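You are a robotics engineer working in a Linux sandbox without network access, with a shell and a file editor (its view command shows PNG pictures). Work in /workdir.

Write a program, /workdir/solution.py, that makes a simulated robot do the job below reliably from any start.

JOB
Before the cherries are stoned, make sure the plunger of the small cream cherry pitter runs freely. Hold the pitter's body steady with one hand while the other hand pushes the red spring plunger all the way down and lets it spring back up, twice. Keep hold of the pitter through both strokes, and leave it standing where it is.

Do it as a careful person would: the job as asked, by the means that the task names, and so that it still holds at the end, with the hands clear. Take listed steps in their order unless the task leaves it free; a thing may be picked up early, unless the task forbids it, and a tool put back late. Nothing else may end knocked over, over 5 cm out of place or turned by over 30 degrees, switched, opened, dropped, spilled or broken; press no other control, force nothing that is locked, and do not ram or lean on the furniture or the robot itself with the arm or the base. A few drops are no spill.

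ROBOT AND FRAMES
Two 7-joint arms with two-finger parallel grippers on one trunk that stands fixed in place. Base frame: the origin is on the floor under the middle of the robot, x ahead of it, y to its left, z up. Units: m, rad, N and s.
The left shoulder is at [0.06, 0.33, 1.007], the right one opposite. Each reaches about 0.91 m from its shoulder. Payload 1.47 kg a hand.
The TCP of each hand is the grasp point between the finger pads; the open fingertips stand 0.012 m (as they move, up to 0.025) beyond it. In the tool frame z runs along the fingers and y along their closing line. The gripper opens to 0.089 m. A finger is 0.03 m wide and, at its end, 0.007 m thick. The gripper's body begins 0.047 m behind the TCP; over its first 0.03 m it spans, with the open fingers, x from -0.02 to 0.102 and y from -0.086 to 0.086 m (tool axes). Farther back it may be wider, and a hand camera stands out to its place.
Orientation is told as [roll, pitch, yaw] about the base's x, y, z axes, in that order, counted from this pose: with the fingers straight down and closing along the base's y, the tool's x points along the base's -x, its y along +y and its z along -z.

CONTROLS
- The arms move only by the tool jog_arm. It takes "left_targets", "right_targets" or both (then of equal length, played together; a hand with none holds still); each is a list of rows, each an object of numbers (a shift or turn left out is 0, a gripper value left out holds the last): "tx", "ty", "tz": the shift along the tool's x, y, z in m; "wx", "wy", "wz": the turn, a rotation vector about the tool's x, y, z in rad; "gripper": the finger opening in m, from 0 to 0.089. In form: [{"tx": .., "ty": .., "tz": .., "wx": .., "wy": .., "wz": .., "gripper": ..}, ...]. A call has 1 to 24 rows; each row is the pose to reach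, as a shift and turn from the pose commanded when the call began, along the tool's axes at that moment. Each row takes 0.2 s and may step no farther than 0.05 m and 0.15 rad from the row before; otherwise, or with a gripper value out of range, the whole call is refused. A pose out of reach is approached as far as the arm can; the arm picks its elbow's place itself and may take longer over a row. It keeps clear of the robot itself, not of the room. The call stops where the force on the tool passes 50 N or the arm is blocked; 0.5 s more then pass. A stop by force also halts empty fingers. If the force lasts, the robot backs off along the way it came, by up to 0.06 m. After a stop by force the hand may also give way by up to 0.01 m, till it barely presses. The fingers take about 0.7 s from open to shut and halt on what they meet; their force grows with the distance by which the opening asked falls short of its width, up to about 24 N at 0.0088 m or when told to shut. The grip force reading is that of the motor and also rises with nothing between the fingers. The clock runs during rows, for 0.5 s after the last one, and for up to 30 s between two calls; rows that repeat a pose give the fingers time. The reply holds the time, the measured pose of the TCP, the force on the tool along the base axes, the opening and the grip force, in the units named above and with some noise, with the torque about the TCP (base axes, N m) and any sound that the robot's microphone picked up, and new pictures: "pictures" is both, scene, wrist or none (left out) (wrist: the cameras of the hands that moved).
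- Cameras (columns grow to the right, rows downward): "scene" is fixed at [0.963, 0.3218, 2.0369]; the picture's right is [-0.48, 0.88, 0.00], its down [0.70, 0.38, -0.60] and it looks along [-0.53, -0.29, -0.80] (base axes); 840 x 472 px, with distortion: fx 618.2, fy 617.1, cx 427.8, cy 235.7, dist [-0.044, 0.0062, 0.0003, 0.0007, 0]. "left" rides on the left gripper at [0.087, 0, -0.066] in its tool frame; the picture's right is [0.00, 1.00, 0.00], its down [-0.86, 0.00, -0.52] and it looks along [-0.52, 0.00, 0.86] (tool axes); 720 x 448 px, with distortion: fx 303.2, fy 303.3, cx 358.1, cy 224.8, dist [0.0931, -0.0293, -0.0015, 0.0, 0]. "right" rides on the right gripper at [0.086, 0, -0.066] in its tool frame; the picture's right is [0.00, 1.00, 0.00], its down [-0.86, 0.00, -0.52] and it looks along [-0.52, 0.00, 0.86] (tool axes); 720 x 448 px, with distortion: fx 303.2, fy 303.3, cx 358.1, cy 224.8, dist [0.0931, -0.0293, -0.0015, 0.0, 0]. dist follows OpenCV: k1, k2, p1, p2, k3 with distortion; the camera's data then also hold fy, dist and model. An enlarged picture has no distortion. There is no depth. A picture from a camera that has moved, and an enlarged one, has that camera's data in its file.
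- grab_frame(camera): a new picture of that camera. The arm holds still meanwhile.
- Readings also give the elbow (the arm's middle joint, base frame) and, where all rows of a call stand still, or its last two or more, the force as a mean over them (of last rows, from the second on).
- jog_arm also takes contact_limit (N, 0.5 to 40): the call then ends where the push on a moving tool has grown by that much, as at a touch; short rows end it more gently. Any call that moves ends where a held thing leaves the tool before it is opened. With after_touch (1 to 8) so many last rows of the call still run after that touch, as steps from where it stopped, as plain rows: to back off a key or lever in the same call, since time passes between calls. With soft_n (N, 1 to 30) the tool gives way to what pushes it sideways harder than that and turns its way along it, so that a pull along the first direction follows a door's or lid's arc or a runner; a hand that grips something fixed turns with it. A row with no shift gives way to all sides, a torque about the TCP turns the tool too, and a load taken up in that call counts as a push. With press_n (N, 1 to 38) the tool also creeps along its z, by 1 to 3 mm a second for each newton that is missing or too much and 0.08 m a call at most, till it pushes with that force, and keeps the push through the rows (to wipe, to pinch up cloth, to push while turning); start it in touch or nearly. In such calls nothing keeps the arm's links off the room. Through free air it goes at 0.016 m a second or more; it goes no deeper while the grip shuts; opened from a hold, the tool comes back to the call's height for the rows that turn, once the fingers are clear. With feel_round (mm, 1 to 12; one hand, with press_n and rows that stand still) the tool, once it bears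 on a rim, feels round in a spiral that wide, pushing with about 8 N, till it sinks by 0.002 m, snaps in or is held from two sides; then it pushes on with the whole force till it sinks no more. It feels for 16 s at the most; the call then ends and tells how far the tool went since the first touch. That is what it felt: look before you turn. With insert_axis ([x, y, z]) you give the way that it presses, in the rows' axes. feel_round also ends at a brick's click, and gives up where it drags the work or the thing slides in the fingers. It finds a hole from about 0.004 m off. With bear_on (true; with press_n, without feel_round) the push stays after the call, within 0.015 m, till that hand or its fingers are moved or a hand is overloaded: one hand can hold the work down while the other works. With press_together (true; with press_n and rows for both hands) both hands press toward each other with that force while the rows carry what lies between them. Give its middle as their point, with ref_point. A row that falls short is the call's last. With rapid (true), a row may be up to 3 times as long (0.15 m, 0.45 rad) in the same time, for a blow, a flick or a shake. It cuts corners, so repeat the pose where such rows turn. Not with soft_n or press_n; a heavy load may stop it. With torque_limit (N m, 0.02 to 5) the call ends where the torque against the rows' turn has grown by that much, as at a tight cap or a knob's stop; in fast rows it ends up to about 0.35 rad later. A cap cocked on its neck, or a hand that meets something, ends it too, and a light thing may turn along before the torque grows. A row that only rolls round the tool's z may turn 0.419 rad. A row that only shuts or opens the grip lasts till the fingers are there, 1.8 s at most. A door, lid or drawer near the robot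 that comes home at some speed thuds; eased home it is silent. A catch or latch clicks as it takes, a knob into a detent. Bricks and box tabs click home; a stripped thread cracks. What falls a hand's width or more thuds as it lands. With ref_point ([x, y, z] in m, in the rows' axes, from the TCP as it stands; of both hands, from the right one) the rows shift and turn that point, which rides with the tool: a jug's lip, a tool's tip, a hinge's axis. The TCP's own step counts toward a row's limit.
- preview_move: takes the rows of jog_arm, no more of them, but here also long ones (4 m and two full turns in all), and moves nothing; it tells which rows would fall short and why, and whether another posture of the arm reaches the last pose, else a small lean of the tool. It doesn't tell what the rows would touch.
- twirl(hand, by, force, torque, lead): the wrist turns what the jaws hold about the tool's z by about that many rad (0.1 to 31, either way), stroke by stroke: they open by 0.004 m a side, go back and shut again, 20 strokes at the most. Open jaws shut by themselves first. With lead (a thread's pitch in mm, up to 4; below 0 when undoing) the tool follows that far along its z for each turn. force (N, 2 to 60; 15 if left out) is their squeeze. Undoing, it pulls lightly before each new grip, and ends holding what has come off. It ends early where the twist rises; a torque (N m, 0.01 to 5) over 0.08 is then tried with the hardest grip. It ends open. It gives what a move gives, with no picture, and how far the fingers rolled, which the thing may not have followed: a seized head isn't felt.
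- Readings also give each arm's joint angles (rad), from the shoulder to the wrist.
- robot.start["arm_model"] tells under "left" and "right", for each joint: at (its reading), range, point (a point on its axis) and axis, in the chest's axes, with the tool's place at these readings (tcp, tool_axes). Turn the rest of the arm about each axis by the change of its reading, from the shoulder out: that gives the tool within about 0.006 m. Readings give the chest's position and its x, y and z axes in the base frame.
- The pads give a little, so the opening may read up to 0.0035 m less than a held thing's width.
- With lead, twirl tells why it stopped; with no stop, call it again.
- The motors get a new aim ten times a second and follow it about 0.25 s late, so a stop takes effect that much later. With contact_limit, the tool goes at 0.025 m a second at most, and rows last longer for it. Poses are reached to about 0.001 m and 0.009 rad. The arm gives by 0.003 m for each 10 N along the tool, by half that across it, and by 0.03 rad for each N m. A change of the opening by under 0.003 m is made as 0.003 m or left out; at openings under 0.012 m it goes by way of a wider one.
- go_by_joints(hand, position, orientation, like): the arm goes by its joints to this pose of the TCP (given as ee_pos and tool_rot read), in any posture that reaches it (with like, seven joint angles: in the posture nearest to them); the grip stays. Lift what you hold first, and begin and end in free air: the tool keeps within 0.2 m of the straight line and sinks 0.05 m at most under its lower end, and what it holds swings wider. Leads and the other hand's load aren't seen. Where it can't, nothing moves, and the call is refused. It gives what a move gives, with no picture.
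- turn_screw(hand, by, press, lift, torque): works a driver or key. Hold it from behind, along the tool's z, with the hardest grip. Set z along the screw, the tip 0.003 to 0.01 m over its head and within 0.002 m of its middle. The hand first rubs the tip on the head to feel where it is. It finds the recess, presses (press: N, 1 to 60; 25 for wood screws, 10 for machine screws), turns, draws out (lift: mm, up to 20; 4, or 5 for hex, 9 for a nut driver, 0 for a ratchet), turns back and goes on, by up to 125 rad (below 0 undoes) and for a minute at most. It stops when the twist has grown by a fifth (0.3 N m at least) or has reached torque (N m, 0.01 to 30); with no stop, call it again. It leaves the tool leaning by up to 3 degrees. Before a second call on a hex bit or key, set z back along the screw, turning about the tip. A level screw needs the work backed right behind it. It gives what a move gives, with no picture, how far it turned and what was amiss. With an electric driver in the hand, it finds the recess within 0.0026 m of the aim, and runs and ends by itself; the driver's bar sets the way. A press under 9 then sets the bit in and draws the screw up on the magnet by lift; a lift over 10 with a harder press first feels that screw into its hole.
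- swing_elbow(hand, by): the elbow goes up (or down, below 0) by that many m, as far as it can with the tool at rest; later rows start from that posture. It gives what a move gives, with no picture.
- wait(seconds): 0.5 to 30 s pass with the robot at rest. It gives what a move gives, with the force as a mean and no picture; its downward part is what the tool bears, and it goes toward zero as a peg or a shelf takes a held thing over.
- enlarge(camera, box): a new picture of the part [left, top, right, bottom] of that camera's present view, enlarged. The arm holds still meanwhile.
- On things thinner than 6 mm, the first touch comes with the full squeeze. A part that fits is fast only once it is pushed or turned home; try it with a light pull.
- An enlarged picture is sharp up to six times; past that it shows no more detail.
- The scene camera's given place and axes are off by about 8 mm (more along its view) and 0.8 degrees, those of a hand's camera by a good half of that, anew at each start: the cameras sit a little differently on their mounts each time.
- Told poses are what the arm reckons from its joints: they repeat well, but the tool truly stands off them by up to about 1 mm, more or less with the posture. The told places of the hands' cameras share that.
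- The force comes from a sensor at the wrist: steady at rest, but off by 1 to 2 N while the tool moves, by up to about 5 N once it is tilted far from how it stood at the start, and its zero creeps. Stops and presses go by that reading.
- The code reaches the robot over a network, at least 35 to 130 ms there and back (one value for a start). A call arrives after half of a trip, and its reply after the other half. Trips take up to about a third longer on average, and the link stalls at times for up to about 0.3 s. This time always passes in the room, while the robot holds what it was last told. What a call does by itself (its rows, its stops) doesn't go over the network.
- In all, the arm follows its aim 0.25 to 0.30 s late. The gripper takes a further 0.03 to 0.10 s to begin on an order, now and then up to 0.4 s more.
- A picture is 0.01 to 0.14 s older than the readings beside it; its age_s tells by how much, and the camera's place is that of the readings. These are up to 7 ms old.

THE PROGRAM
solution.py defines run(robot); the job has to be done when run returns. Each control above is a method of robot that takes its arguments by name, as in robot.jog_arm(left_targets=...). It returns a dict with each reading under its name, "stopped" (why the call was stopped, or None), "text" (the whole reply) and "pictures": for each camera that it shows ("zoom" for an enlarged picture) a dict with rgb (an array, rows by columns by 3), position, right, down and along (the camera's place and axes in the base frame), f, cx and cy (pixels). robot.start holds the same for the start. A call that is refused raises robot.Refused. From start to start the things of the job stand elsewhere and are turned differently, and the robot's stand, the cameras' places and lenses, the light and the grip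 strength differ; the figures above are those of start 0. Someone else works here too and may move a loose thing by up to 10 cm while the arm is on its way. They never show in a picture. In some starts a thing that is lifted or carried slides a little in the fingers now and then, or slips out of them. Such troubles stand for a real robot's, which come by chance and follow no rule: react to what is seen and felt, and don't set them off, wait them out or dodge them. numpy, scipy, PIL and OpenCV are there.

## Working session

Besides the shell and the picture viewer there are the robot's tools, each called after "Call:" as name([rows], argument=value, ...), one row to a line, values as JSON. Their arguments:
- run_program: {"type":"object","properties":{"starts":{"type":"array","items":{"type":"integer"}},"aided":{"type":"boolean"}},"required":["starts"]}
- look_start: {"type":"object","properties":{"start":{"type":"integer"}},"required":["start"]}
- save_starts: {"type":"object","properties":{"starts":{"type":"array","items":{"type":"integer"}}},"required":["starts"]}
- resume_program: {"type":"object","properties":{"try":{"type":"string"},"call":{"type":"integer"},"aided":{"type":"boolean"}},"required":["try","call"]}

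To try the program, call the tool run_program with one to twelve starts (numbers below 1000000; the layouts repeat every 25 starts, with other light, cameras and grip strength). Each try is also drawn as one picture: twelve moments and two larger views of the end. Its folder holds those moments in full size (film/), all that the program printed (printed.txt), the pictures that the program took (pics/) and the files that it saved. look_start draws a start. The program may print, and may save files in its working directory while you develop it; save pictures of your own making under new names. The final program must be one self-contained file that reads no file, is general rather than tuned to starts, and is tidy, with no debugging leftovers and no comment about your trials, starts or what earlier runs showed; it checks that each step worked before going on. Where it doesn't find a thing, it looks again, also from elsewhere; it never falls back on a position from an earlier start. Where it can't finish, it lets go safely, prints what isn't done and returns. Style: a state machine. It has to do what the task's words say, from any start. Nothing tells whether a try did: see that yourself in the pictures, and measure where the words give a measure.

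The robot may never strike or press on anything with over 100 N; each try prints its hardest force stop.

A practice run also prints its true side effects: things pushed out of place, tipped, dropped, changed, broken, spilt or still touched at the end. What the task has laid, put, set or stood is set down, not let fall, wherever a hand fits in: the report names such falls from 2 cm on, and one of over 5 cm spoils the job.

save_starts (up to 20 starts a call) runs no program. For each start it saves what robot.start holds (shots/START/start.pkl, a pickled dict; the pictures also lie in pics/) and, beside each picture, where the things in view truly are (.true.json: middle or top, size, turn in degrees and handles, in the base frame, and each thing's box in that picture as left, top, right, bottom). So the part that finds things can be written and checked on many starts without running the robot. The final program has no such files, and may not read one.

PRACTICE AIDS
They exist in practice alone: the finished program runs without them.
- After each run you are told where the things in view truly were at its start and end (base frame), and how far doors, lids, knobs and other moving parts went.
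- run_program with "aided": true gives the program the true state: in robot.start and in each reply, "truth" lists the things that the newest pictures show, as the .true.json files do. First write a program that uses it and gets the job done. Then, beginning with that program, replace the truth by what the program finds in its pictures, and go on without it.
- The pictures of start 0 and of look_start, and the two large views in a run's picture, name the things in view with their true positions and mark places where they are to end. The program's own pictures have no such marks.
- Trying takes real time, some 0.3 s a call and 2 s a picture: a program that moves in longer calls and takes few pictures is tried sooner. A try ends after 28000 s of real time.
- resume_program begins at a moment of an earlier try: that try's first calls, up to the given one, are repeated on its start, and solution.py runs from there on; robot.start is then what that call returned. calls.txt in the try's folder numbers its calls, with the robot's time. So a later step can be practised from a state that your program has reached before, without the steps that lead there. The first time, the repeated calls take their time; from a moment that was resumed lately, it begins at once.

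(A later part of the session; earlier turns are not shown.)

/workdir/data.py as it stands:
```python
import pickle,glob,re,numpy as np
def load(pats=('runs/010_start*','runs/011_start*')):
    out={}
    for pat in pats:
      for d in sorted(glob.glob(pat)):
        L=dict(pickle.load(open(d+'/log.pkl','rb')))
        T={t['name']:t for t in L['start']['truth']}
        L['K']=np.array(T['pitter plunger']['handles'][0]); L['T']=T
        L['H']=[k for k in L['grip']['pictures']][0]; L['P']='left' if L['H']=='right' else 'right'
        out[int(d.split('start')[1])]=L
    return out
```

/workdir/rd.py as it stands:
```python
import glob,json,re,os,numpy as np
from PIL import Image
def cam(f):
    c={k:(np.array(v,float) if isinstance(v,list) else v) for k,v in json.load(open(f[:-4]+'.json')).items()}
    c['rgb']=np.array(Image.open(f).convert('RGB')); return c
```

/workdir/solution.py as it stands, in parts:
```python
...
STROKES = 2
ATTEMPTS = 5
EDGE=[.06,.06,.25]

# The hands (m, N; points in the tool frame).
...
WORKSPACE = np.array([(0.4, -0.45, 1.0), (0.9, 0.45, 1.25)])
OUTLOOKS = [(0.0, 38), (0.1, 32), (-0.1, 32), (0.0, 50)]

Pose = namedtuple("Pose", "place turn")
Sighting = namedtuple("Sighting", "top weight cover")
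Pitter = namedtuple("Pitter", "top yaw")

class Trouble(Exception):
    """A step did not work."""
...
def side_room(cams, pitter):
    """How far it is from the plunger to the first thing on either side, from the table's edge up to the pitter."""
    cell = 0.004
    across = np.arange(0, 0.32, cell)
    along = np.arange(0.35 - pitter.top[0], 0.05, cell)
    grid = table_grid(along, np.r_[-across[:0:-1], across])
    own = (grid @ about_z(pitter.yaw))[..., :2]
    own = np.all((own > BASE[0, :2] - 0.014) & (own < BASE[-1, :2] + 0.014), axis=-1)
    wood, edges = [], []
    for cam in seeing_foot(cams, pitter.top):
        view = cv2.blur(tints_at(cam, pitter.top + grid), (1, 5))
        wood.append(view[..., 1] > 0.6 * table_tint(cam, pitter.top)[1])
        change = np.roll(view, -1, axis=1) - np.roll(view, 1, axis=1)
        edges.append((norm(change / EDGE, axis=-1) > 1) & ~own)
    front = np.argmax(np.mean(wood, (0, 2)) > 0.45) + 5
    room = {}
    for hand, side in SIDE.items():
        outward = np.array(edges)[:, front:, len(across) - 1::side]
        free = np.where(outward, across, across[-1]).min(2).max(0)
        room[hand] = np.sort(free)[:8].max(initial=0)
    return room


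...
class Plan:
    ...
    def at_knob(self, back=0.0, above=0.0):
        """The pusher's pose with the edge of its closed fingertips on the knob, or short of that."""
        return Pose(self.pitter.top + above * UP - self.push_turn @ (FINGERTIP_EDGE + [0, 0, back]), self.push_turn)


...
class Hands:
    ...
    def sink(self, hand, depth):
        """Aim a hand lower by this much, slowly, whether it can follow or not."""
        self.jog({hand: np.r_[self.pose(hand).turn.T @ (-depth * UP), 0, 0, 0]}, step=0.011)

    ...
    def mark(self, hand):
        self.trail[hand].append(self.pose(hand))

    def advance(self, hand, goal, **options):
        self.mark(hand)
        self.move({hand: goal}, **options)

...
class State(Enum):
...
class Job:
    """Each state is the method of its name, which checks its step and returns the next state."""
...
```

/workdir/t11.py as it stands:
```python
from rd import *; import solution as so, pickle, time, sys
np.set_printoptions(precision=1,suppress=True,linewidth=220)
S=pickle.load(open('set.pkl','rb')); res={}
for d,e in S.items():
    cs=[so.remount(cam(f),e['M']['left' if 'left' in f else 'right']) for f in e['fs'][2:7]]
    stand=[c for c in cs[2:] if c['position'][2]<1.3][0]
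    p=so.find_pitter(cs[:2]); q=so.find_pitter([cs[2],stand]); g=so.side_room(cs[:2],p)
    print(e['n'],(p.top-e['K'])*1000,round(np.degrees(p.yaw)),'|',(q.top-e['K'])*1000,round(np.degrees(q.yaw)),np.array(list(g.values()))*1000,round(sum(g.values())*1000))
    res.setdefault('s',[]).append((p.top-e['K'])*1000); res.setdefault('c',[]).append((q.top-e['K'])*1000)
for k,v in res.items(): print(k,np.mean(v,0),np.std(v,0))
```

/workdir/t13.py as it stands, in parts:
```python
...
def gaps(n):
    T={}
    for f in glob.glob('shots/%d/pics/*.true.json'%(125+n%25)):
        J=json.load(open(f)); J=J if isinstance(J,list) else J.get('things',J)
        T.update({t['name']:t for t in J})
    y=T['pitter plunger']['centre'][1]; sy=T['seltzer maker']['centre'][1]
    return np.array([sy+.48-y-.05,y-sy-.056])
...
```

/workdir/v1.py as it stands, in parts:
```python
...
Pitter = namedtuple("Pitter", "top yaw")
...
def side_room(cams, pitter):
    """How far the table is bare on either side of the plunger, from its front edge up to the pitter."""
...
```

```bash
cd /workdir; cat > t14.py <<'EOF'
exec(open('t13.py').read().split("if __name__")[0])
for n,K,cs in V:
    out=[]
    for EDGE in ([.08,.08,.3],[.1,.1,.4]):
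        so.EDGE=EDGE
        out.append(np.array(list(so.side_room(cs,so.Pitter(K,0.)).values()))*1000)
    print(n,gaps(n)*1000,out)
EOF
python3 t14.py
```

```text
145 [296.  78.] [array([296.,  68.]), array([296.,  68.])]
126 [280.  94.] [array([276.,  92.]), array([276.,  92.])]
127 [180. 194.] [array([180., 184.]), array([180., 188.])]
128 [180. 194.] [array([176., 184.]), array([176., 188.])]
129 [ 72. 302.] [array([ 68., 296.]), array([ 68., 296.])]
130 [180. 194.] [array([176., 184.]), array([180., 184.])]
131 [295.  79.] [array([292.,  76.]), array([292.,  76.])]
134 [277.  97.] [array([276.,  88.]), array([276.,  88.])]
135 [ 87. 287.] [array([ 84., 284.]), array([ 84., 284.])]
137 [180. 194.] [array([176., 184.]), array([180., 188.])]
138 [ 64. 310.] [array([ 60., 308.]), array([ 60., 308.])]
143 [ 59. 315.] [array([ 76., 308.]), array([ 76., 312.])]
144 [ 58. 316.] [array([ 56., 308.]), array([ 80., 308.])]
125 [180. 194.] [array([176., 184.]), array([180., 184.])]
132 [279.  95.] [array([276.,  88.]), array([276.,  88.])]
133 [180. 194.] [array([176., 184.]), array([176., 184.])]
136 [291.  83.] [array([288.,  76.]), array([288.,  76.])]
139 [275.  99.] [array([272.,  92.]), array([272.,  92.])]
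140 [290.  84.] [array([284.,  76.]), array([284.,  76.])]
141 [180. 194.] [array([176., 188.]), array([204., 188.])]
142 [ 69. 305.] [array([ 68., 296.]), array([ 84., 296.])]
146 [180. 194.] [array([176., 184.]), array([200., 184.])]
147 [291.  83.] [array([288.,  76.]), array([288.,  80.])]
148 [180. 194.] [array([180., 184.]), array([184., 184.])]
149 [180. 194.] [array([176., 188.]), array([180., 188.])]
0 [180. 194.] [array([176., 184.]), array([176., 184.])]
19 [ 58. 316.] [array([ 56., 316.]), array([ 76., 316.])]
2 [180. 194.] [array([176., 188.]), array([176., 188.])]
20 [296.  78.] [array([296.,  64.]), array([296.,  68.])]
10 [ 87. 287.] [array([ 84., 276.]), array([ 88., 280.])]
11 [291.  83.] [array([288.,  68.]), array([288.,  72.])]
15 [290.  84.] [array([284.,  76.]), array([288.,  80.])]
18 [ 59. 315.] [array([ 56., 304.]), array([ 76., 304.])]
21 [180. 194.] [array([172., 192.]), array([172., 192.])]
4 [ 72. 302.] [array([ 68., 296.]), array([ 72., 296.])]
7 [279.  95.] [array([272.,  88.]), array([276.,  88.])]
8 [180. 194.] [array([180., 180.]), array([180., 184.])]
```

```bash
cd /workdir; python3 - <<'EOF'
s=open('solution.py').read()
s=s.replace("ATTEMPTS = 5\nEDGE=[.06,.06,.25]\n","ATTEMPTS = 5\n")
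s=s.replace("""OUTLOOKS = [(0.0, 38), (0.1, 32), (-0.1, 32), (0.0, 50)]
""","""OUTLOOKS = [(0.0, 38), (0.1, 32), (-0.1, 32), (0.0, 50)]

# The step in log redness, yellowness and lightness that marks the edge of a thing on the table.
EDGE_STEP = np.array([0.08, 0.08, 0.3])
""")
s=s.replace("change / EDGE,","change / EDGE_STEP,")
open('solution.py','w').write(s)
EOF
sed -i 's/so.EDGE=EDGE/so.EDGE_STEP=EDGE/' t13.py t14.py; python3 t11.py; awk 'length>125{print FILENAME": "FNR": "length}' solution.py; python3 -m pyflakes solution.py 2>&1 | head
```

```text
145 [-0.8  1.5 -2.1] 0 | [ 0.   0.9 -0.5] 0 [292.  72.] 364
126 [ 3.4 -2.3 -3.2] 0 | [ 1.5 -1.8 -1.1] 0 [280.  88.] 368
127 [ 2.4  0.8 -2. ] 0 | [0.  0.1 1.2] 0 [176. 188.] 364
128 [0.9 0.3 0.2] 0 | [ 0.8 -0.8  1. ] 0 [176. 184.] 360
129 [-1.6 -1.  -2. ] -1 | [ 0.8 -1.5 -0.3] 0 [ 68. 296.] 364
130 [-3.1  1.5 -2. ] -1 | [ 0.7  0.6 -3.3] 0 [176. 184.] 360
131 [ 0.4 -3.3 -7.9] -1 | [-0.2 -2.3 -4.1] 0 [296.  72.] 368
134 [-0.5  0.7 -4.3] -2 | [-0.1 -0.2 -2.4] -1 [276.  88.] 364
135 [ 0.5 -0.  -2. ] 0 | [-4.   0.4  3.5] 0 [ 84. 284.] 368
137 [ 0.2  0.3 -0.1] -1 | [ 0.2 -0.7  0.1] 0 [176. 184.] 360
138 [-0.4 -1.   1.1] -1 | [-0.8  0.6  1.6] 0 [ 60. 308.] 368
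143 [-1.2  0.9  2.9] -2 | [-3.2  0.3  2.7] -1 [ 76. 308.] 384
144 [ 2.6  0.1 -2.8] -2 | [ 0.6 -0.6 -0.5] -2 [ 60. 308.] 368
125 [-1.7  1.  -0.3] -1 | [-0.6 -0.2 -0.7] -1 [176. 184.] 360
132 [-0.1  0.9 -0.5] 0 | [ 1.4  1.3 -2. ] 1 [276.  88.] 364
133 [-0.3 -0.2  0.1] 0 | [ 0.5 -0.3 -2. ] 0 [176. 184.] 360
136 [-0.  -0.3  0.6] 0 | [ 1.7 -0.3 -1.9] 0 [288.  76.] 364
139 [ 1.4 -0.2 -0.7] -1 | [ 1.3 -1.1 -0.2] 0 [272.  92.] 364
140 [-5.9 -0.1  1. ] 0 | [-1.1  0.3 -2.6] 0 [284.  76.] 360
141 [ 0.3  0.2 -0.3] 0 | [ 0.1 -0.5 -0.4] 0 [176. 188.] 364
142 [-1.8  0.2  0. ] -2 | [-2.7 -0.1  1.7] -1 [ 64. 296.] 360
146 [-0.3  1.9  2.6] 1 | [0.5 1.2 1.4] 0 [176. 184.] 360
147 [-1.9 -1.2  0.3] 1 | [-0.6 -1.4 -2.3] 1 [288.  76.] 364
148 [ 3.9  2.1 -1.8] -1 | [0.4 0.1 1.4] 1 [180. 188.] 368
149 [-0.1  0.6 -1.7] -1 | [ 0.7  0.7 -1.1] 0 [176. 188.] 364
s [-0.1  0.1 -1. ] [2.  1.2 2.2]
c [-0.1 -0.2 -0.4] [1.4 0.9 1.9]
python3.13: No module named pyflakes
```

Call:
run_program(starts=[200,201,204,216,218,219,220,221,210,211,213,207])

```text
start 200: the program ran to its end; ended at 62 s after 50 calls; force stops 0; side effects: none; picture: runs/018_start200/film.png
truly, at the start (base frame, m): cherry pitter middle [0.541, 0.0, 0.969], turned 90.0 degrees; pitter plunger middle [0.552, 0.0, 1.096], slid to -0.0 (shut 0.0, open 0.066); seltzer maker middle [0.595, -0.25, 1.08], turned 90.0 degrees; gas key middle [0.63, -0.25, 1.262], slid to -0.0 (shut 0.0, open 0.002); pecan sheller lever middle [0.578, 0.23, 1.082], turned to 80.0 degrees (shut 0.0, open 80.0); sealing collar middle [0.634, -0.25, 1.198], slid to 0.0006 (shut 0.0, open 0.037)
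truly, at the end (base frame, m): cherry pitter middle [0.541, 0.001, 0.969], turned 90.0 degrees; pitter plunger middle [0.552, 0.001, 1.096], slid to -0.0 (shut 0.0, open 0.066); pecan sheller lever middle [0.578, 0.23, 1.082], turned to 80.0 degrees (shut 0.0, open 80.0); seltzer maker middle [0.595, -0.25, 1.08], turned 90.0 degrees; sealing collar middle [0.634, -0.25, 1.198], slid to 0.0006 (shut 0.0, open 0.037); gas key middle [0.63, -0.25, 1.262], slid to -0.0 (shut 0.0, open 0.002); pecan sheller middle [0.67, 0.23, 0.937], turned 90.0 degrees
truly, parts that move: pitter plunger slides from 0 (shut) to 66 (open) mm: -0 at the start, -0 to 66 on the way, -0 at the end; gas key slides from 0 (shut) to 2 (open) mm: -0 at the start, -0 to -0 on the way, -0 at the end; pecan sheller lever turns from 0 (shut) to 80 (open) degrees: 80 at the start, 80 to 80 on the way, 80 at the end; sealing collar slides from 0 (shut) to 37 (open) mm: 0.6 at the start, 0.6 to 0.6 on the way, 0.6 at the end; citrus press lever turns from 0 (shut) to 80 (open) degrees: 80 at the start, 80 to 80 on the way, 80 at the end; ice crusher crank turns from 0 (shut) to 360 (open) degrees: -0 at the start, -0 to -0 on the way, -0 at the end
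The knob is at (0.553, 0.001, 1.122); the right hand holds, the left one pushes.
Stroke 1: the knob stops 0.066 m down, under 19 N.
Stroke 1: the knob has sprung back up.
Stroke 2: the knob stops 0.067 m down, under 18 N.
Stroke 2: the knob has sprung back up.
Done: the plunger runs freely and the pitter stands where it stood.

start 201: the program ran to its end; ended at 69 s after 50 calls; force stops 0; side effects: none; picture: runs/018_start201/film.png
truly, at the start (base frame, m): cherry pitter middle [0.639, -0.1, 0.969], turned 90.0 degrees; pitter plunger middle [0.65, -0.1, 1.096], slid to -0.0 (shut 0.0, open 0.066); seltzer maker middle [0.595, -0.25, 1.08], turned 90.0 degrees; gas key middle [0.63, -0.25, 1.262], slid to -0.0 (shut 0.0, open 0.002); pecan sheller lever middle [0.578, 0.23, 1.082], turned to 80.0 degrees (shut 0.0, open 80.0); sealing collar middle [0.634, -0.25, 1.198], slid to 0.0006 (shut 0.0, open 0.037)
truly, at the end (base frame, m): cherry pitter middle [0.639, -0.101, 0.969], turned 90.0 degrees; pitter plunger middle [0.65, -0.101, 1.096], slid to -0.0 (shut 0.0, open 0.066); seltzer maker middle [0.595, -0.25, 1.08], turned 90.0 degrees; sealing collar middle [0.634, -0.25, 1.198], slid to 0.0006 (shut 0.0, open 0.037); gas key middle [0.63, -0.25, 1.262], slid to -0.0 (shut 0.0, open 0.002); pecan sheller lever middle [0.578, 0.23, 1.082], turned to 80.0 degrees (shut 0.0, open 80.0)
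truly, parts that move: pitter plunger slides from 0 (shut) to 66 (open) mm: -0 at the start, -0 to 66 on the way, -0 at the end; gas key slides from 0 (shut) to 2 (open) mm: -0 at the start, -0 to -0 on the way, -0 at the end; pecan sheller lever turns from 0 (shut) to 80 (open) degrees: 80 at the start, 80 to 80 on the way, 80 at the end; sealing collar slides from 0 (shut) to 37 (open) mm: 0.6 at the start, 0.6 to 0.6 on the way, 0.6 at the end; citrus press lever turns from 0 (shut) to 80 (open) degrees: 80 at the start, 80 to 80 on the way, 80 at the end; ice crusher crank turns from 0 (shut) to 360 (open) degrees: -0 at the start, -0 to -0 on the way, -0 at the end
The knob is at (0.650, -0.101, 1.124); the right hand holds, the left one pushes.
Stroke 1: the knob stops 0.069 m down, under 14 N.
Stroke 1: the knob has sprung back up.
Stroke 2: the knob stops 0.069 m down, under 13 N.
Stroke 2: the knob has sprung back up.
Done: the plunger runs freely and the pitter stands where it stood.

start 204: the program ran to its end; ended at 72 s after 51 calls; force stops 0; side effects: none; picture: runs/018_start204/film.png
truly, at the start (base frame, m): cherry pitter middle [0.639, 0.158, 0.969], turned 90.0 degrees; pitter plunger middle [0.65, 0.158, 1.096], slid to -0.0 (shut 0.0, open 0.066); gas key middle [0.63, -0.2, 1.262], slid to -0.0 (shut 0.0, open 0.002); seltzer maker middle [0.595, -0.2, 1.08], turned 90.0 degrees; sealing collar middle [0.634, -0.2, 1.198], slid to 0.0006 (shut 0.0, open 0.037); pecan sheller lever middle [0.578, 0.28, 1.082], turned to 80.0 degrees (shut 0.0, open 80.0)
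truly, at the end (base frame, m): cherry pitter middle [0.639, 0.159, 0.969], turned 90.0 degrees; pitter plunger middle [0.65, 0.159, 1.096], slid to -0.0 (shut 0.0, open 0.066); gas key middle [0.63, -0.2, 1.262], slid to -0.0 (shut 0.0, open 0.002); pecan sheller lever middle [0.578, 0.28, 1.082], turned to 80.0 degrees (shut 0.0, open 80.0); sealing collar middle [0.634, -0.2, 1.198], slid to 0.0006 (shut 0.0, open 0.037); seltzer maker middle [0.595, -0.2, 1.08], turned 90.0 degrees; pecan sheller middle [0.67, 0.28, 0.937], turned 90.0 degrees; ice crusher crank middle [0.62, -0.417, 1.129], turned to -0.0 degrees (shut 0.0, open 360.0)
truly, parts that move: pitter plunger slides from 0 (shut) to 66 (open) mm: -0 at the start, -0 to 66 on the way, -0 at the end; gas key slides from 0 (shut) to 2 (open) mm: -0 at the start, -0 to -0 on the way, -0 at the end; sealing collar slides from 0 (shut) to 37 (open) mm: 0.6 at the start, 0.6 to 0.6 on the way, 0.6 at the end; pecan sheller lever turns from 0 (shut) to 80 (open) degrees: 80 at the start, 80 to 80 on the way, 80 at the end; ice crusher crank turns from 0 (shut) to 360 (open) degrees: -0 at the start, -0 to -0 on the way, -0 at the end
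The knob is at (0.651, 0.158, 1.122); the left hand holds, the right one pushes.
Stroke 1: the knob stops 0.068 m down, under 15 N.
Stroke 1: the knob has sprung back up.
Stroke 2: the knob stops 0.067 m down, under 13 N.
Stroke 2: the knob has sprung back up.
Done: the plunger runs freely and the pitter stands where it stood.

start 216: the program ran to its end; ended at 63 s after 50 calls; force stops 0; side effects: none; picture: runs/018_start216/film.png
truly, at the start (base frame, m): cherry pitter middle [0.552, 0.0, 0.969], turned 90.0 degrees; pitter plunger middle [0.563, 0.0, 1.096], slid to -0.0 (shut 0.0, open 0.066); seltzer maker middle [0.595, -0.25, 1.08], turned 90.0 degrees; gas key middle [0.63, -0.25, 1.262], slid to -0.0 (shut 0.0, open 0.002); pecan sheller lever middle [0.578, 0.23, 1.082], turned to 80.0 degrees (shut 0.0, open 80.0); sealing collar middle [0.634, -0.25, 1.198], slid to 0.0006 (shut 0.0, open 0.037)
truly, at the end (base frame, m): cherry pitter middle [0.552, 0.0, 0.969], turned 90.0 degrees; pitter plunger middle [0.563, 0.0, 1.096], slid to -0.0 (shut 0.0, open 0.066); pecan sheller lever middle [0.578, 0.23, 1.082], turned to 80.0 degrees (shut 0.0, open 80.0); seltzer maker middle [0.595, -0.25, 1.08], turned 90.0 degrees; sealing collar middle [0.634, -0.25, 1.198], slid to 0.0006 (shut 0.0, open 0.037); gas key middle [0.63, -0.25, 1.262], slid to -0.0 (shut 0.0, open 0.002); pecan sheller middle [0.67, 0.23, 0.937], turned 90.0 degrees
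truly, parts that move: pitter plunger slides from 0 (shut) to 66 (open) mm: -0 at the start, -0 to 66 on the way, -0 at the end; gas key slides from 0 (shut) to 2 (open) mm: -0 at the start, -0 to -0 on the way, -0 at the end; pecan sheller lever turns from 0 (shut) to 80 (open) degrees: 80 at the start, 80 to 80 on the way, 80 at the end; sealing collar slides from 0 (shut) to 37 (open) mm: 0.6 at the start, 0.6 to 0.6 on the way, 0.6 at the end; citrus press lever turns from 0 (shut) to 80 (open) degrees: 80 at the start, 80 to 80 on the way, 80 at the end; ice crusher crank turns from 0 (shut) to 360 (open) degrees: -0 at the start, -0 to -0 on the way, -0 at the end
The knob is at (0.563, 0.001, 1.122); the right hand holds, the left one pushes.
Stroke 1: the knob stops 0.068 m down, under 19 N.
Stroke 1: the knob has sprung back up.
Stroke 2: the knob stops 0.068 m down, under 19 N.
Stroke 2: the knob has sprung back up.
Done: the plunger runs freely and the pitter stands where it stood.

start 218: the program ran to its end; ended at 75 s after 50 calls; force stops 0; side effects: none; picture: runs/018_start218/film.png
truly, at the start (base frame, m): cherry pitter middle [0.639, 0.071, 0.969], turned 90.0 degrees; pitter plunger middle [0.65, 0.071, 1.096], slid to -0.0 (shut 0.0, open 0.066); pecan sheller lever middle [0.578, 0.18, 1.082], turned to 80.0 degrees (shut 0.0, open 80.0); seltzer maker middle [0.595, -0.3, 1.08], turned 90.0 degrees; sealing collar middle [0.634, -0.3, 1.198], slid to 0.0006 (shut 0.0, open 0.037)
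truly, at the end (base frame, m): cherry pitter middle [0.639, 0.072, 0.969], turned 91.0 degrees; pitter plunger middle [0.65, 0.072, 1.096], slid to -0.0 (shut 0.0, open 0.066); pecan sheller lever middle [0.578, 0.18, 1.082], turned to 80.0 degrees (shut 0.0, open 80.0); gas key middle [0.63, -0.3, 1.262], slid to -0.0 (shut 0.0, open 0.002); seltzer maker middle [0.595, -0.3, 1.08], turned 90.0 degrees; pecan sheller middle [0.67, 0.18, 0.937], turned 90.0 degrees
truly, parts that move: pitter plunger slides from 0 (shut) to 66 (open) mm: -0 at the start, -0 to 66 on the way, -0 at the end; pecan sheller lever turns from 0 (shut) to 80 (open) degrees: 80 at the start, 80 to 80 on the way, 80 at the end; sealing collar slides from 0 (shut) to 37 (open) mm: 0.6 at the start, 0.6 to 0.6 on the way, 0.6 at the end; citrus press lever turns from 0 (shut) to 80 (open) degrees: 80 at the start, 80 to 80 on the way, 80 at the end; gas key slides from 0 (shut) to 2 (open) mm: -0 at the start, -0 to -0 on the way, -0 at the end
The knob is at (0.650, 0.071, 1.123); the left hand holds, the right one pushes.
Stroke 1: the knob stops 0.068 m down, under 13 N.
Stroke 1: the knob has sprung back up.
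Stroke 2: the knob stops 0.068 m down, under 13 N.
Stroke 2: the knob has sprung back up.
Done: the plunger runs freely and the pitter stands where it stood.

start 219: the program ran to its end; ended at 75 s after 52 calls; force stops 0; side effects: none; picture: runs/018_start219/film.png
truly, at the start (base frame, m): cherry pitter middle [0.689, 0.122, 0.969], turned 90.0 degrees; pitter plunger middle [0.7, 0.122, 1.096], slid to -0.0 (shut 0.0, open 0.066); pecan sheller lever middle [0.628, 0.23, 1.082], turned to 80.0 degrees (shut 0.0, open 80.0); seltzer maker middle [0.645, -0.25, 1.08], turned 90.0 degrees; gas key middle [0.68, -0.25, 1.262], slid to -0.0 (shut 0.0, open 0.002)
truly, at the end (base frame, m): cherry pitter middle [0.689, 0.123, 0.969], turned 91.0 degrees; pitter plunger middle [0.7, 0.124, 1.096], slid to -0.0 (shut 0.0, open 0.066); gas key middle [0.68, -0.25, 1.262], slid to -0.0 (shut 0.0, open 0.002); pecan sheller lever middle [0.628, 0.23, 1.082], turned to 80.0 degrees (shut 0.0, open 80.0); seltzer maker middle [0.645, -0.25, 1.08], turned 90.0 degrees
truly, parts that move: pitter plunger slides from 0 (shut) to 66 (open) mm: -0 at the start, -0 to 66 on the way, -0 at the end; pecan sheller lever turns from 0 (shut) to 80 (open) degrees: 80 at the start, 80 to 80 on the way, 80 at the end; gas key slides from 0 (shut) to 2 (open) mm: -0 at the start, -0 to -0 on the way, -0 at the end; sealing collar slides from 0 (shut) to 37 (open) mm: 0.6 at the start, 0.6 to 0.6 on the way, 0.6 at the end
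The knob is at (0.700, 0.122, 1.123); the left hand holds, the right one pushes.
Stroke 1: the knob stops 0.068 m down, under 15 N.
Stroke 1: the knob has sprung back up.
Stroke 2: the knob stops 0.068 m down, under 15 N.
Stroke 2: the knob has sprung back up.
Done: the plunger runs freely and the pitter stands where it stood.

start 220: the program ran to its end; ended at 69 s after 50 calls; force stops 0; side effects: none; picture: runs/018_start220/film.png
truly, at the start (base frame, m): cherry pitter middle [0.589, -0.116, 0.969], turned 90.0 degrees; pitter plunger middle [0.6, -0.116, 1.096], slid to -0.0 (shut 0.0, open 0.066); gas key middle [0.58, -0.25, 1.262], slid to -0.0 (shut 0.0, open 0.002); seltzer maker middle [0.545, -0.25, 1.08], turned 90.0 degrees; sealing collar middle [0.584, -0.25, 1.198], slid to 0.0006 (shut 0.0, open 0.037); pecan sheller lever middle [0.528, 0.23, 1.082], turned to 80.0 degrees (shut 0.0, open 80.0); ice crusher crank middle [0.57, -0.467, 1.129], turned to -0.0 degrees (shut 0.0, open 360.0)
truly, at the end (base frame, m): cherry pitter middle [0.589, -0.117, 0.969], turned 90.0 degrees; pitter plunger middle [0.6, -0.117, 1.096], slid to -0.0 (shut 0.0, open 0.066); seltzer maker middle [0.545, -0.25, 1.08], turned 90.0 degrees; sealing collar middle [0.584, -0.25, 1.198], slid to 0.0006 (shut 0.0, open 0.037); gas key middle [0.58, -0.25, 1.262], slid to -0.0 (shut 0.0, open 0.002); pecan sheller lever middle [0.528, 0.23, 1.082], turned to 80.0 degrees (shut 0.0, open 80.0); ice crusher crank middle [0.57, -0.467, 1.129], turned to -0.0 degrees (shut 0.0, open 360.0); citrus press lever middle [0.525, 0.56, 1.232], turned to 80.0 degrees (shut 0.0, open 80.0)
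truly, parts that move: pitter plunger slides from 0 (shut) to 66 (open) mm: -0 at the start, -0 to 66 on the way, -0 at the end; gas key slides from 0 (shut) to 2 (open) mm: -0 at the start, -0 to -0 on the way, -0 at the end; sealing collar slides from 0 (shut) to 37 (open) mm: 0.6 at the start, 0.6 to 0.6 on the way, 0.6 at the end; pecan sheller lever turns from 0 (shut) to 80 (open) degrees: 80 at the start, 80 to 80 on the way, 80 at the end; ice crusher crank turns from 0 (shut) to 360 (open) degrees: -0 at the start, -0 to -0 on the way, -0 at the end; citrus press lever turns from 0 (shut) to 80 (open) degrees: 80 at the start, 80 to 80 on the way, 80 at the end
The knob is at (0.600, -0.115, 1.123); the right hand holds, the left one pushes.
Stroke 1: the knob stops 0.068 m down, under 14 N.
Stroke 1: the knob has sprung back up.
Stroke 2: the knob stops 0.068 m down, under 12 N.
Stroke 2: the knob has sprung back up.
Done: the plunger runs freely and the pitter stands where it stood.

start 221: the program ran to its end; ended at 71 s after 51 calls; force stops 0; side effects: none; picture: runs/018_start221/film.png
truly, at the start (base frame, m): cherry pitter middle [0.601, -0.05, 0.969], turned 90.0 degrees; pitter plunger middle [0.612, -0.05, 1.096], slid to -0.0 (shut 0.0, open 0.066); pecan sheller lever middle [0.628, 0.18, 1.082], turned to 80.0 degrees (shut 0.0, open 80.0); seltzer maker middle [0.645, -0.3, 1.08], turned 90.0 degrees; gas key middle [0.68, -0.3, 1.262], slid to -0.0 (shut 0.0, open 0.002); sealing collar middle [0.684, -0.3, 1.198], slid to 0.0006 (shut 0.0, open 0.037)
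truly, at the end (base frame, m): cherry pitter middle [0.601, -0.05, 0.969], turned 90.0 degrees; pitter plunger middle [0.612, -0.05, 1.096], slid to -0.0 (shut 0.0, open 0.066); pecan sheller lever middle [0.628, 0.18, 1.082], turned to 80.0 degrees (shut 0.0, open 80.0); seltzer maker middle [0.645, -0.3, 1.08], turned 90.0 degrees; sealing collar middle [0.684, -0.3, 1.198], slid to 0.0006 (shut 0.0, open 0.037); gas key middle [0.68, -0.3, 1.262], slid to -0.0 (shut 0.0, open 0.002)
truly, parts that move: pitter plunger slides from 0 (shut) to 66 (open) mm: -0 at the start, -0 to 66 on the way, -0 at the end; pecan sheller lever turns from 0 (shut) to 80 (open) degrees: 80 at the start, 80 to 80 on the way, 80 at the end; gas key slides from 0 (shut) to 2 (open) mm: -0 at the start, -0 to -0 on the way, -0 at the end; sealing collar slides from 0 (shut) to 37 (open) mm: 0.6 at the start, 0.6 to 0.6 on the way, 0.6 at the end; citrus press lever turns from 0 (shut) to 80 (open) degrees: 80 at the start, 80 to 80 on the way, 80 at the end
The knob is at (0.612, -0.050, 1.125); the right hand holds, the left one pushes.
Stroke 1: the knob stops 0.072 m down, under 18 N.
Stroke 1: the knob has sprung back up.
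Stroke 2: the knob stops 0.071 m down, under 14 N.
Stroke 2: the knob has sprung back up.
Done: the plunger runs freely and the pitter stands where it stood.

start 210: the program ran to its end; ended at 71 s after 51 calls; force stops 0; side effects: none; picture: runs/018_start210/film.png
truly, at the start (base frame, m): cherry pitter middle [0.589, 0.093, 0.969], turned 90.0 degrees; pitter plunger middle [0.6, 0.093, 1.096], slid to -0.0 (shut 0.0, open 0.066); pecan sheller lever middle [0.528, 0.23, 1.082], turned to 80.0 degrees (shut 0.0, open 80.0); seltzer maker middle [0.545, -0.25, 1.08], turned 90.0 degrees; sealing collar middle [0.584, -0.25, 1.198], slid to 0.0006 (shut 0.0, open 0.037)
truly, at the end (base frame, m): cherry pitter middle [0.589, 0.095, 0.969], turned 90.0 degrees; pitter plunger middle [0.6, 0.095, 1.096], slid to -0.0 (shut 0.0, open 0.066); gas key middle [0.58, -0.25, 1.262], slid to -0.0 (shut 0.0, open 0.002); pecan sheller lever middle [0.528, 0.23, 1.082], turned to 80.0 degrees (shut 0.0, open 80.0); seltzer maker middle [0.545, -0.25, 1.08], turned 90.0 degrees; pecan sheller middle [0.62, 0.23, 0.937], turned 90.0 degrees; ice crusher crank middle [0.57, -0.467, 1.129], turned to -0.0 degrees (shut 0.0, open 360.0)
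truly, parts that move: pitter plunger slides from 0 (shut) to 66 (open) mm: -0 at the start, -0 to 66 on the way, -0 at the end; pecan sheller lever turns from 0 (shut) to 80 (open) degrees: 80 at the start, 80 to 80 on the way, 80 at the end; sealing collar slides from 0 (shut) to 37 (open) mm: 0.6 at the start, 0.6 to 0.6 on the way, 0.6 at the end; ice crusher crank turns from 0 (shut) to 360 (open) degrees: -0 at the start, -0 to -0 on the way, -0 at the end; citrus press lever turns from 0 (shut) to 80 (open) degrees: 80 at the start, 80 to 80 on the way, 80 at the end; gas key slides from 0 (shut) to 2 (open) mm: -0 at the start, -0 to -0 on the way, -0 at the end
The knob is at (0.600, 0.093, 1.123); the left hand holds, the right one pushes.
Stroke 1: the knob stops 0.068 m down, under 15 N.
Stroke 1: the knob has sprung back up.
Stroke 2: the knob stops 0.068 m down, under 16 N.
Stroke 2: the knob has sprung back up.
Done: the plunger runs freely and the pitter stands where it stood.

start 211: the program ran to its end; ended at 69 s after 50 calls; force stops 0; side effects: none; picture: runs/018_start211/film.png
truly, at the start (base frame, m): cherry pitter middle [0.639, -0.061, 0.969], turned 90.0 degrees; pitter plunger middle [0.65, -0.061, 1.096], slid to -0.0 (shut 0.0, open 0.066); seltzer maker middle [0.595, -0.2, 1.08], turned 90.0 degrees; gas key middle [0.63, -0.2, 1.262], slid to -0.0 (shut 0.0, open 0.002); sealing collar middle [0.634, -0.2, 1.198], slid to 0.0006 (shut 0.0, open 0.037); pecan sheller lever middle [0.578, 0.28, 1.082], turned to 80.0 degrees (shut 0.0, open 80.0)
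truly, at the end (base frame, m): cherry pitter middle [0.639, -0.062, 0.969], turned 90.0 degrees; pitter plunger middle [0.65, -0.062, 1.096], slid to -0.0 (shut 0.0, open 0.066); seltzer maker middle [0.595, -0.2, 1.08], turned 90.0 degrees; sealing collar middle [0.634, -0.2, 1.198], slid to 0.0006 (shut 0.0, open 0.037); gas key middle [0.63, -0.2, 1.262], slid to -0.0 (shut 0.0, open 0.002); pecan sheller lever middle [0.578, 0.28, 1.082], turned to 80.0 degrees (shut 0.0, open 80.0)
truly, parts that move: pitter plunger slides from 0 (shut) to 66 (open) mm: -0 at the start, -0 to 66 on the way, -0 at the end; gas key slides from 0 (shut) to 2 (open) mm: -0 at the start, -0 to -0 on the way, -0 at the end; sealing collar slides from 0 (shut) to 37 (open) mm: 0.6 at the start, 0.6 to 0.6 on the way, 0.6 at the end; pecan sheller lever turns from 0 (shut) to 80 (open) degrees: 80 at the start, 80 to 80 on the way, 80 at the end; ice crusher crank turns from 0 (shut) to 360 (open) degrees: -0 at the start, -0 to -0 on the way, -0 at the end
The knob is at (0.652, -0.062, 1.122); the right hand holds, the left one pushes.
Stroke 1: the knob stops 0.067 m down, under 14 N.
Stroke 1: the knob has sprung back up.
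Stroke 2: the knob stops 0.067 m down, under 14 N.
Stroke 2: the knob has sprung back up.
Done: the plunger runs freely and the pitter stands where it stood.

start 213: the program ran to its end; ended at 71 s after 50 calls; force stops 0; side effects: none; picture: runs/018_start213/film.png
truly, at the start (base frame, m): cherry pitter middle [0.639, 0.116, 0.969], turned 90.0 degrees; pitter plunger middle [0.65, 0.116, 1.096], slid to -0.0 (shut 0.0, open 0.066); seltzer maker middle [0.595, -0.25, 1.08], turned 90.0 degrees; gas key middle [0.63, -0.25, 1.262], slid to -0.0 (shut 0.0, open 0.002); pecan sheller lever middle [0.578, 0.23, 1.082], turned to 80.0 degrees (shut 0.0, open 80.0); sealing collar middle [0.634, -0.25, 1.198], slid to 0.0006 (shut 0.0, open 0.037)
truly, at the end (base frame, m): cherry pitter middle [0.639, 0.118, 0.969], turned 89.0 degrees; pitter plunger middle [0.649, 0.118, 1.096], slid to -0.0 (shut 0.0, open 0.066); gas key middle [0.63, -0.25, 1.262], slid to -0.0 (shut 0.0, open 0.002); pecan sheller lever middle [0.578, 0.23, 1.082], turned to 80.0 degrees (shut 0.0, open 80.0); sealing collar middle [0.634, -0.25, 1.198], slid to 0.0006 (shut 0.0, open 0.037); seltzer maker middle [0.595, -0.25, 1.08], turned 90.0 degrees; pecan sheller middle [0.67, 0.23, 0.937], turned 90.0 degrees
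truly, parts that move: pitter plunger slides from 0 (shut) to 66 (open) mm: -0 at the start, -0 to 66 on the way, -0 at the end; gas key slides from 0 (shut) to 2 (open) mm: -0 at the start, -0 to -0 on the way, -0 at the end; pecan sheller lever turns from 0 (shut) to 80 (open) degrees: 80 at the start, 80 to 80 on the way, 80 at the end; sealing collar slides from 0 (shut) to 37 (open) mm: 0.6 at the start, 0.6 to 0.6 on the way, 0.6 at the end; citrus press lever turns from 0 (shut) to 80 (open) degrees: 80 at the start, 80 to 80 on the way, 80 at the end; ice crusher crank turns from 0 (shut) to 360 (open) degrees: -0 at the start, -0 to -0 on the way, -0 at the end
The knob is at (0.650, 0.117, 1.122); the left hand holds, the right one pushes.
Stroke 1: the knob stops 0.067 m down, under 14 N.
Stroke 1: the knob has sprung back up.
Stroke 2: the knob stops 0.066 m down, under 14 N.
Stroke 2: the knob has sprung back up.
Done: the plunger runs freely and the pitter stands where it stood.

start 207: the program ran to its end; ended at 73 s after 50 calls; force stops 0; side effects: none; picture: runs/018_start207/film.png
truly, at the start (base frame, m): cherry pitter middle [0.689, -0.049, 0.969], turned 90.0 degrees; pitter plunger middle [0.7, -0.049, 1.096], slid to -0.0 (shut 0.0, open 0.066); seltzer maker middle [0.645, -0.2, 1.08], turned 90.0 degrees; gas key middle [0.68, -0.2, 1.262], slid to -0.0 (shut 0.0, open 0.002); sealing collar middle [0.684, -0.2, 1.198], slid to 0.0006 (shut 0.0, open 0.037); pecan sheller lever middle [0.628, 0.28, 1.082], turned to 80.0 degrees (shut 0.0, open 80.0); ice crusher crank middle [0.67, -0.417, 1.129], turned to -0.0 degrees (shut 0.0, open 360.0)
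truly, at the end (base frame, m): cherry pitter middle [0.689, -0.048, 0.969], turned 90.0 degrees; pitter plunger middle [0.7, -0.048, 1.096], slid to -0.0 (shut 0.0, open 0.066); seltzer maker middle [0.645, -0.2, 1.08], turned 90.0 degrees; sealing collar middle [0.684, -0.2, 1.198], slid to 0.0006 (shut 0.0, open 0.037); gas key middle [0.68, -0.2, 1.262], slid to -0.0 (shut 0.0, open 0.002); pecan sheller lever middle [0.628, 0.28, 1.082], turned to 80.0 degrees (shut 0.0, open 80.0)
truly, parts that move: pitter plunger slides from 0 (shut) to 66 (open) mm: -0 at the start, -0 to 66 on the way, -0 at the end; gas key slides from 0 (shut) to 2 (open) mm: -0 at the start, -0 to -0 on the way, -0 at the end; sealing collar slides from 0 (shut) to 37 (open) mm: 0.6 at the start, 0.6 to 0.6 on the way, 0.6 at the end; pecan sheller lever turns from 0 (shut) to 80 (open) degrees: 80 at the start, 80 to 80 on the way, 80 at the end; ice crusher crank turns from 0 (shut) to 360 (open) degrees: -0 at the start, -0 to -0 on the way, -0 at the end
The knob is at (0.700, -0.048, 1.121); the right hand holds, the left one pushes.
Stroke 1: the knob stops 0.067 m down, under 14 N.
Stroke 1: the knob has sprung back up.
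Stroke 2: the knob stops 0.067 m down, under 13 N.
Stroke 2: the knob has sprung back up.
Done: the plunger runs freely and the pitter stands where it stood.
```

View /workdir/runs/018_start218/film.png

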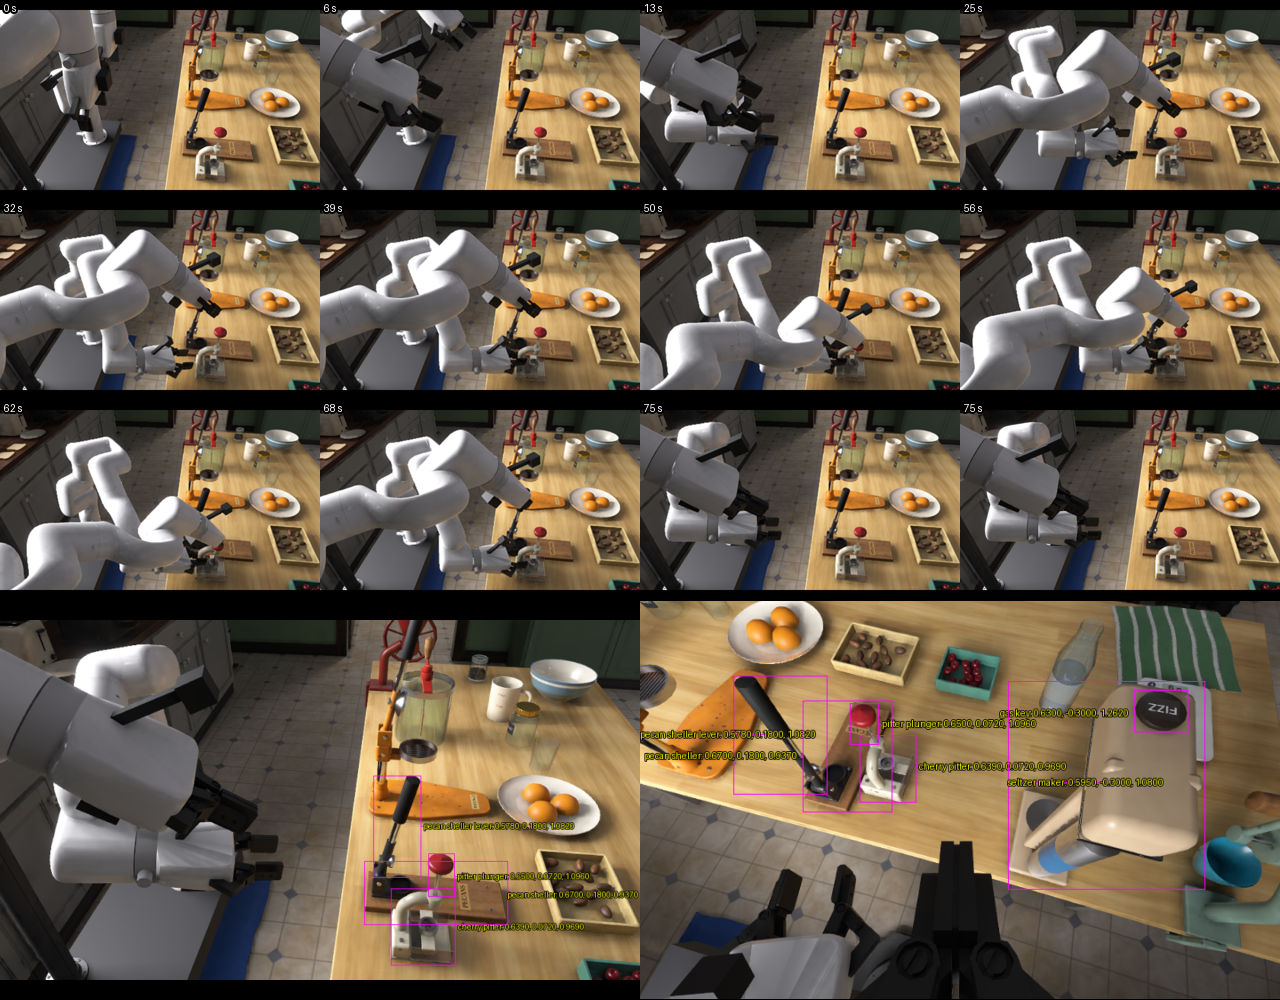

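```bash
cd /workdir; cat runs/018_start218/calls.txt | cut -c1-170; ls runs/018_start218 runs/018_start218/film
```

```text
1 3.1 s jog_arm
2 6.2 s jog_arm
3 7.4 s swing_elbow
4 7.5 s grab_frame
5 9.1 s swing_elbow
6 9.2 s grab_frame
7 10.4 s jog_arm
8 10.6 s grab_frame
9 10.7 s grab_frame
10 13.3 s jog_arm
11 15.4 s swing_elbow
12 18.3 s jog_arm
13 24.9 s jog_arm
14 25.0 s grab_frame
15 25.2 s grab_frame
16 25.4 s grab_frame
17 27.1 s jog_arm
18 32.2 s jog_arm
19 32.4 s grab_frame
20 35.4 s jog_arm
21 35.5 s grab_frame
22 38.8 s jog_arm
23 41.3 s jog_arm
24 41.4 s grab_frame
25 43.8 s jog_arm
26 46.1 s jog_arm
27 47.0 s jog_arm
28 47.9 s jog_arm
29 48.8 s jog_arm
30 49.7 s jog_arm
31 51.8 s jog_arm
32 52.8 s jog_arm
33 54.4 s jog_arm
34 54.5 s grab_frame
35 56.3 s jog_arm
36 58.6 s jog_arm
37 59.5 s jog_arm
38 60.4 s jog_arm
39 61.2 s jog_arm
40 62.1 s jog_arm
41 63.6 s jog_arm
42 64.5 s jog_arm
43 66.0 s jog_arm
44 66.1 s grab_frame
45 68.1 s jog_arm
46 69.2 s jog_arm
47 70.5 s jog_arm
48 70.6 s grab_frame
49 72.2 s jog_arm
50 75.1 s jog_arm
runs/018_start218:
calls.txt
film
film.png
pics
printed.txt
solution.py

runs/018_start218/film:
00_0s.png
01_6s.png
02_13s.png
03_25s.png
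04_32s.png
05_39s.png
06_50s.png
07_56s.png
08_62s.png
09_68s.png
10_75s.png
11_75s.png
```

```bash
cd /workdir; cp solution.py v2.py; cat > wrap.txt <<'EOF'


def run(robot):
    p = [t for t in robot.start["truth"] if t["name"] == "pitter plunger"]
    print("truth", p[:1])
    key = tuple(np.round(p[0]["centre"][:2], 2)) if p else None
    job = Job(robot)
    table = SCEN
    name, delta, until = min(table.items(), key=lambda kv: norm(np.array(kv[0]) - p[0]["centre"][:2]))[1]
    print("scenario", name, delta, until)
    active = [True]
    look = job.hands.look
    def fake(hand):
        cam = look(hand)
        return dict(cam, position=cam["position"] + np.array(delta)) if active[0] else cam
    job.hands.look = fake
    count = {}
    for st in State:
        if st is State.END: continue
        def wrap(f, n=st.name):
            def g():
                count[n] = count.get(n, 0) + 1
                print("   >", n, round(job.hands.reading["time"], 1))
                if (n, count[n]) == until:
                    active[0] = False
                    if name == "midpush":
                        job.hands.advance(job.plan.pusher, job.plan.at_knob(above=0.012)); job.hands.mark(job.plan.pusher)
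                        job.hands.sink(job.plan.pusher, 0.05)
                        raise Trouble("fake")
                    if name == "fake": raise Trouble("fake")
                return f()
            return g
        setattr(job, st.name.lower(), wrap(getattr(job, st.name.lower())))
    job.run()
EOF
python3 - <<'EOF'
import json,glob
for n in (125,127,133,137,128,130,148,149,146,141):
    for f in sorted(glob.glob('shots/%d/pics/*scene*.true.json'%n))[:1]:
        J=json.load(open(f)); J=J if isinstance(J,list) else J.get('things',J)
        print(n,n%25,[(t['name'],t['centre']) for t in J if 'pitter' in t['name']])
EOF
```

```text
125 0 [('cherry pitter', [0.541, 0.0, 0.969]), ('pitter plunger', [0.552, 0.0, 1.096])]
127 2 [('cherry pitter', [0.751, 0.0, 0.969]), ('pitter plunger', [0.762, 0.0, 1.096])]
133 8 [('cherry pitter', [0.594, 0.0, 0.969]), ('pitter plunger', [0.605, 0.0, 1.096])]
137 12 [('cherry pitter', [0.544, 0.0, 0.969]), ('pitter plunger', [0.555, 0.0, 1.096])]
128 3 [('cherry pitter', [0.584, 0.0, 0.969]), ('pitter plunger', [0.595, 0.0, 1.096])]
130 5 [('cherry pitter', [0.611, 0.0, 0.969]), ('pitter plunger', [0.622, 0.0, 1.096])]
148 23 [('cherry pitter', [0.605, 0.0, 0.969]), ('pitter plunger', [0.616, 0.0, 1.096])]
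149 24 [('cherry pitter', [0.58, -0.05, 0.969]), ('pitter plunger', [0.591, -0.05, 1.096])]
146 21 [('cherry pitter', [0.601, -0.05, 0.969]), ('pitter plunger', [0.612, -0.05, 1.096])]
141 16 [('cherry pitter', [0.552, 0.0, 0.969]), ('pitter plunger', [0.563, 0.0, 1.096])]
```

```bash
cd /workdir; cat v2.py > solution.py; cat >> solution.py <<'EOF'

SCEN = {(0.552, 0.0): ("moved", (0.06, 0.05, 0), ("APPROACH", 1)),
        (0.762, 0.0): ("moved", (-0.05, -0.06, 0), ("REACH", 1)),
        (0.605, 0.0): ("midpush", (0, 0, 0), ("PUSH", 2)),
        (0.622, 0.0): ("moved", (-0.04, 0.0, 0), ("GRIP", 1)),
        (0.591, -0.05): ("moved", (0.0, 0.015, 0), ("REACH", 1)),
        (0.612, -0.05): ("moved", (0.0, 0.03, 0), ("REACH", 1))}
EOF
cat wrap.txt >> solution.py
```

```text
(no output)
```

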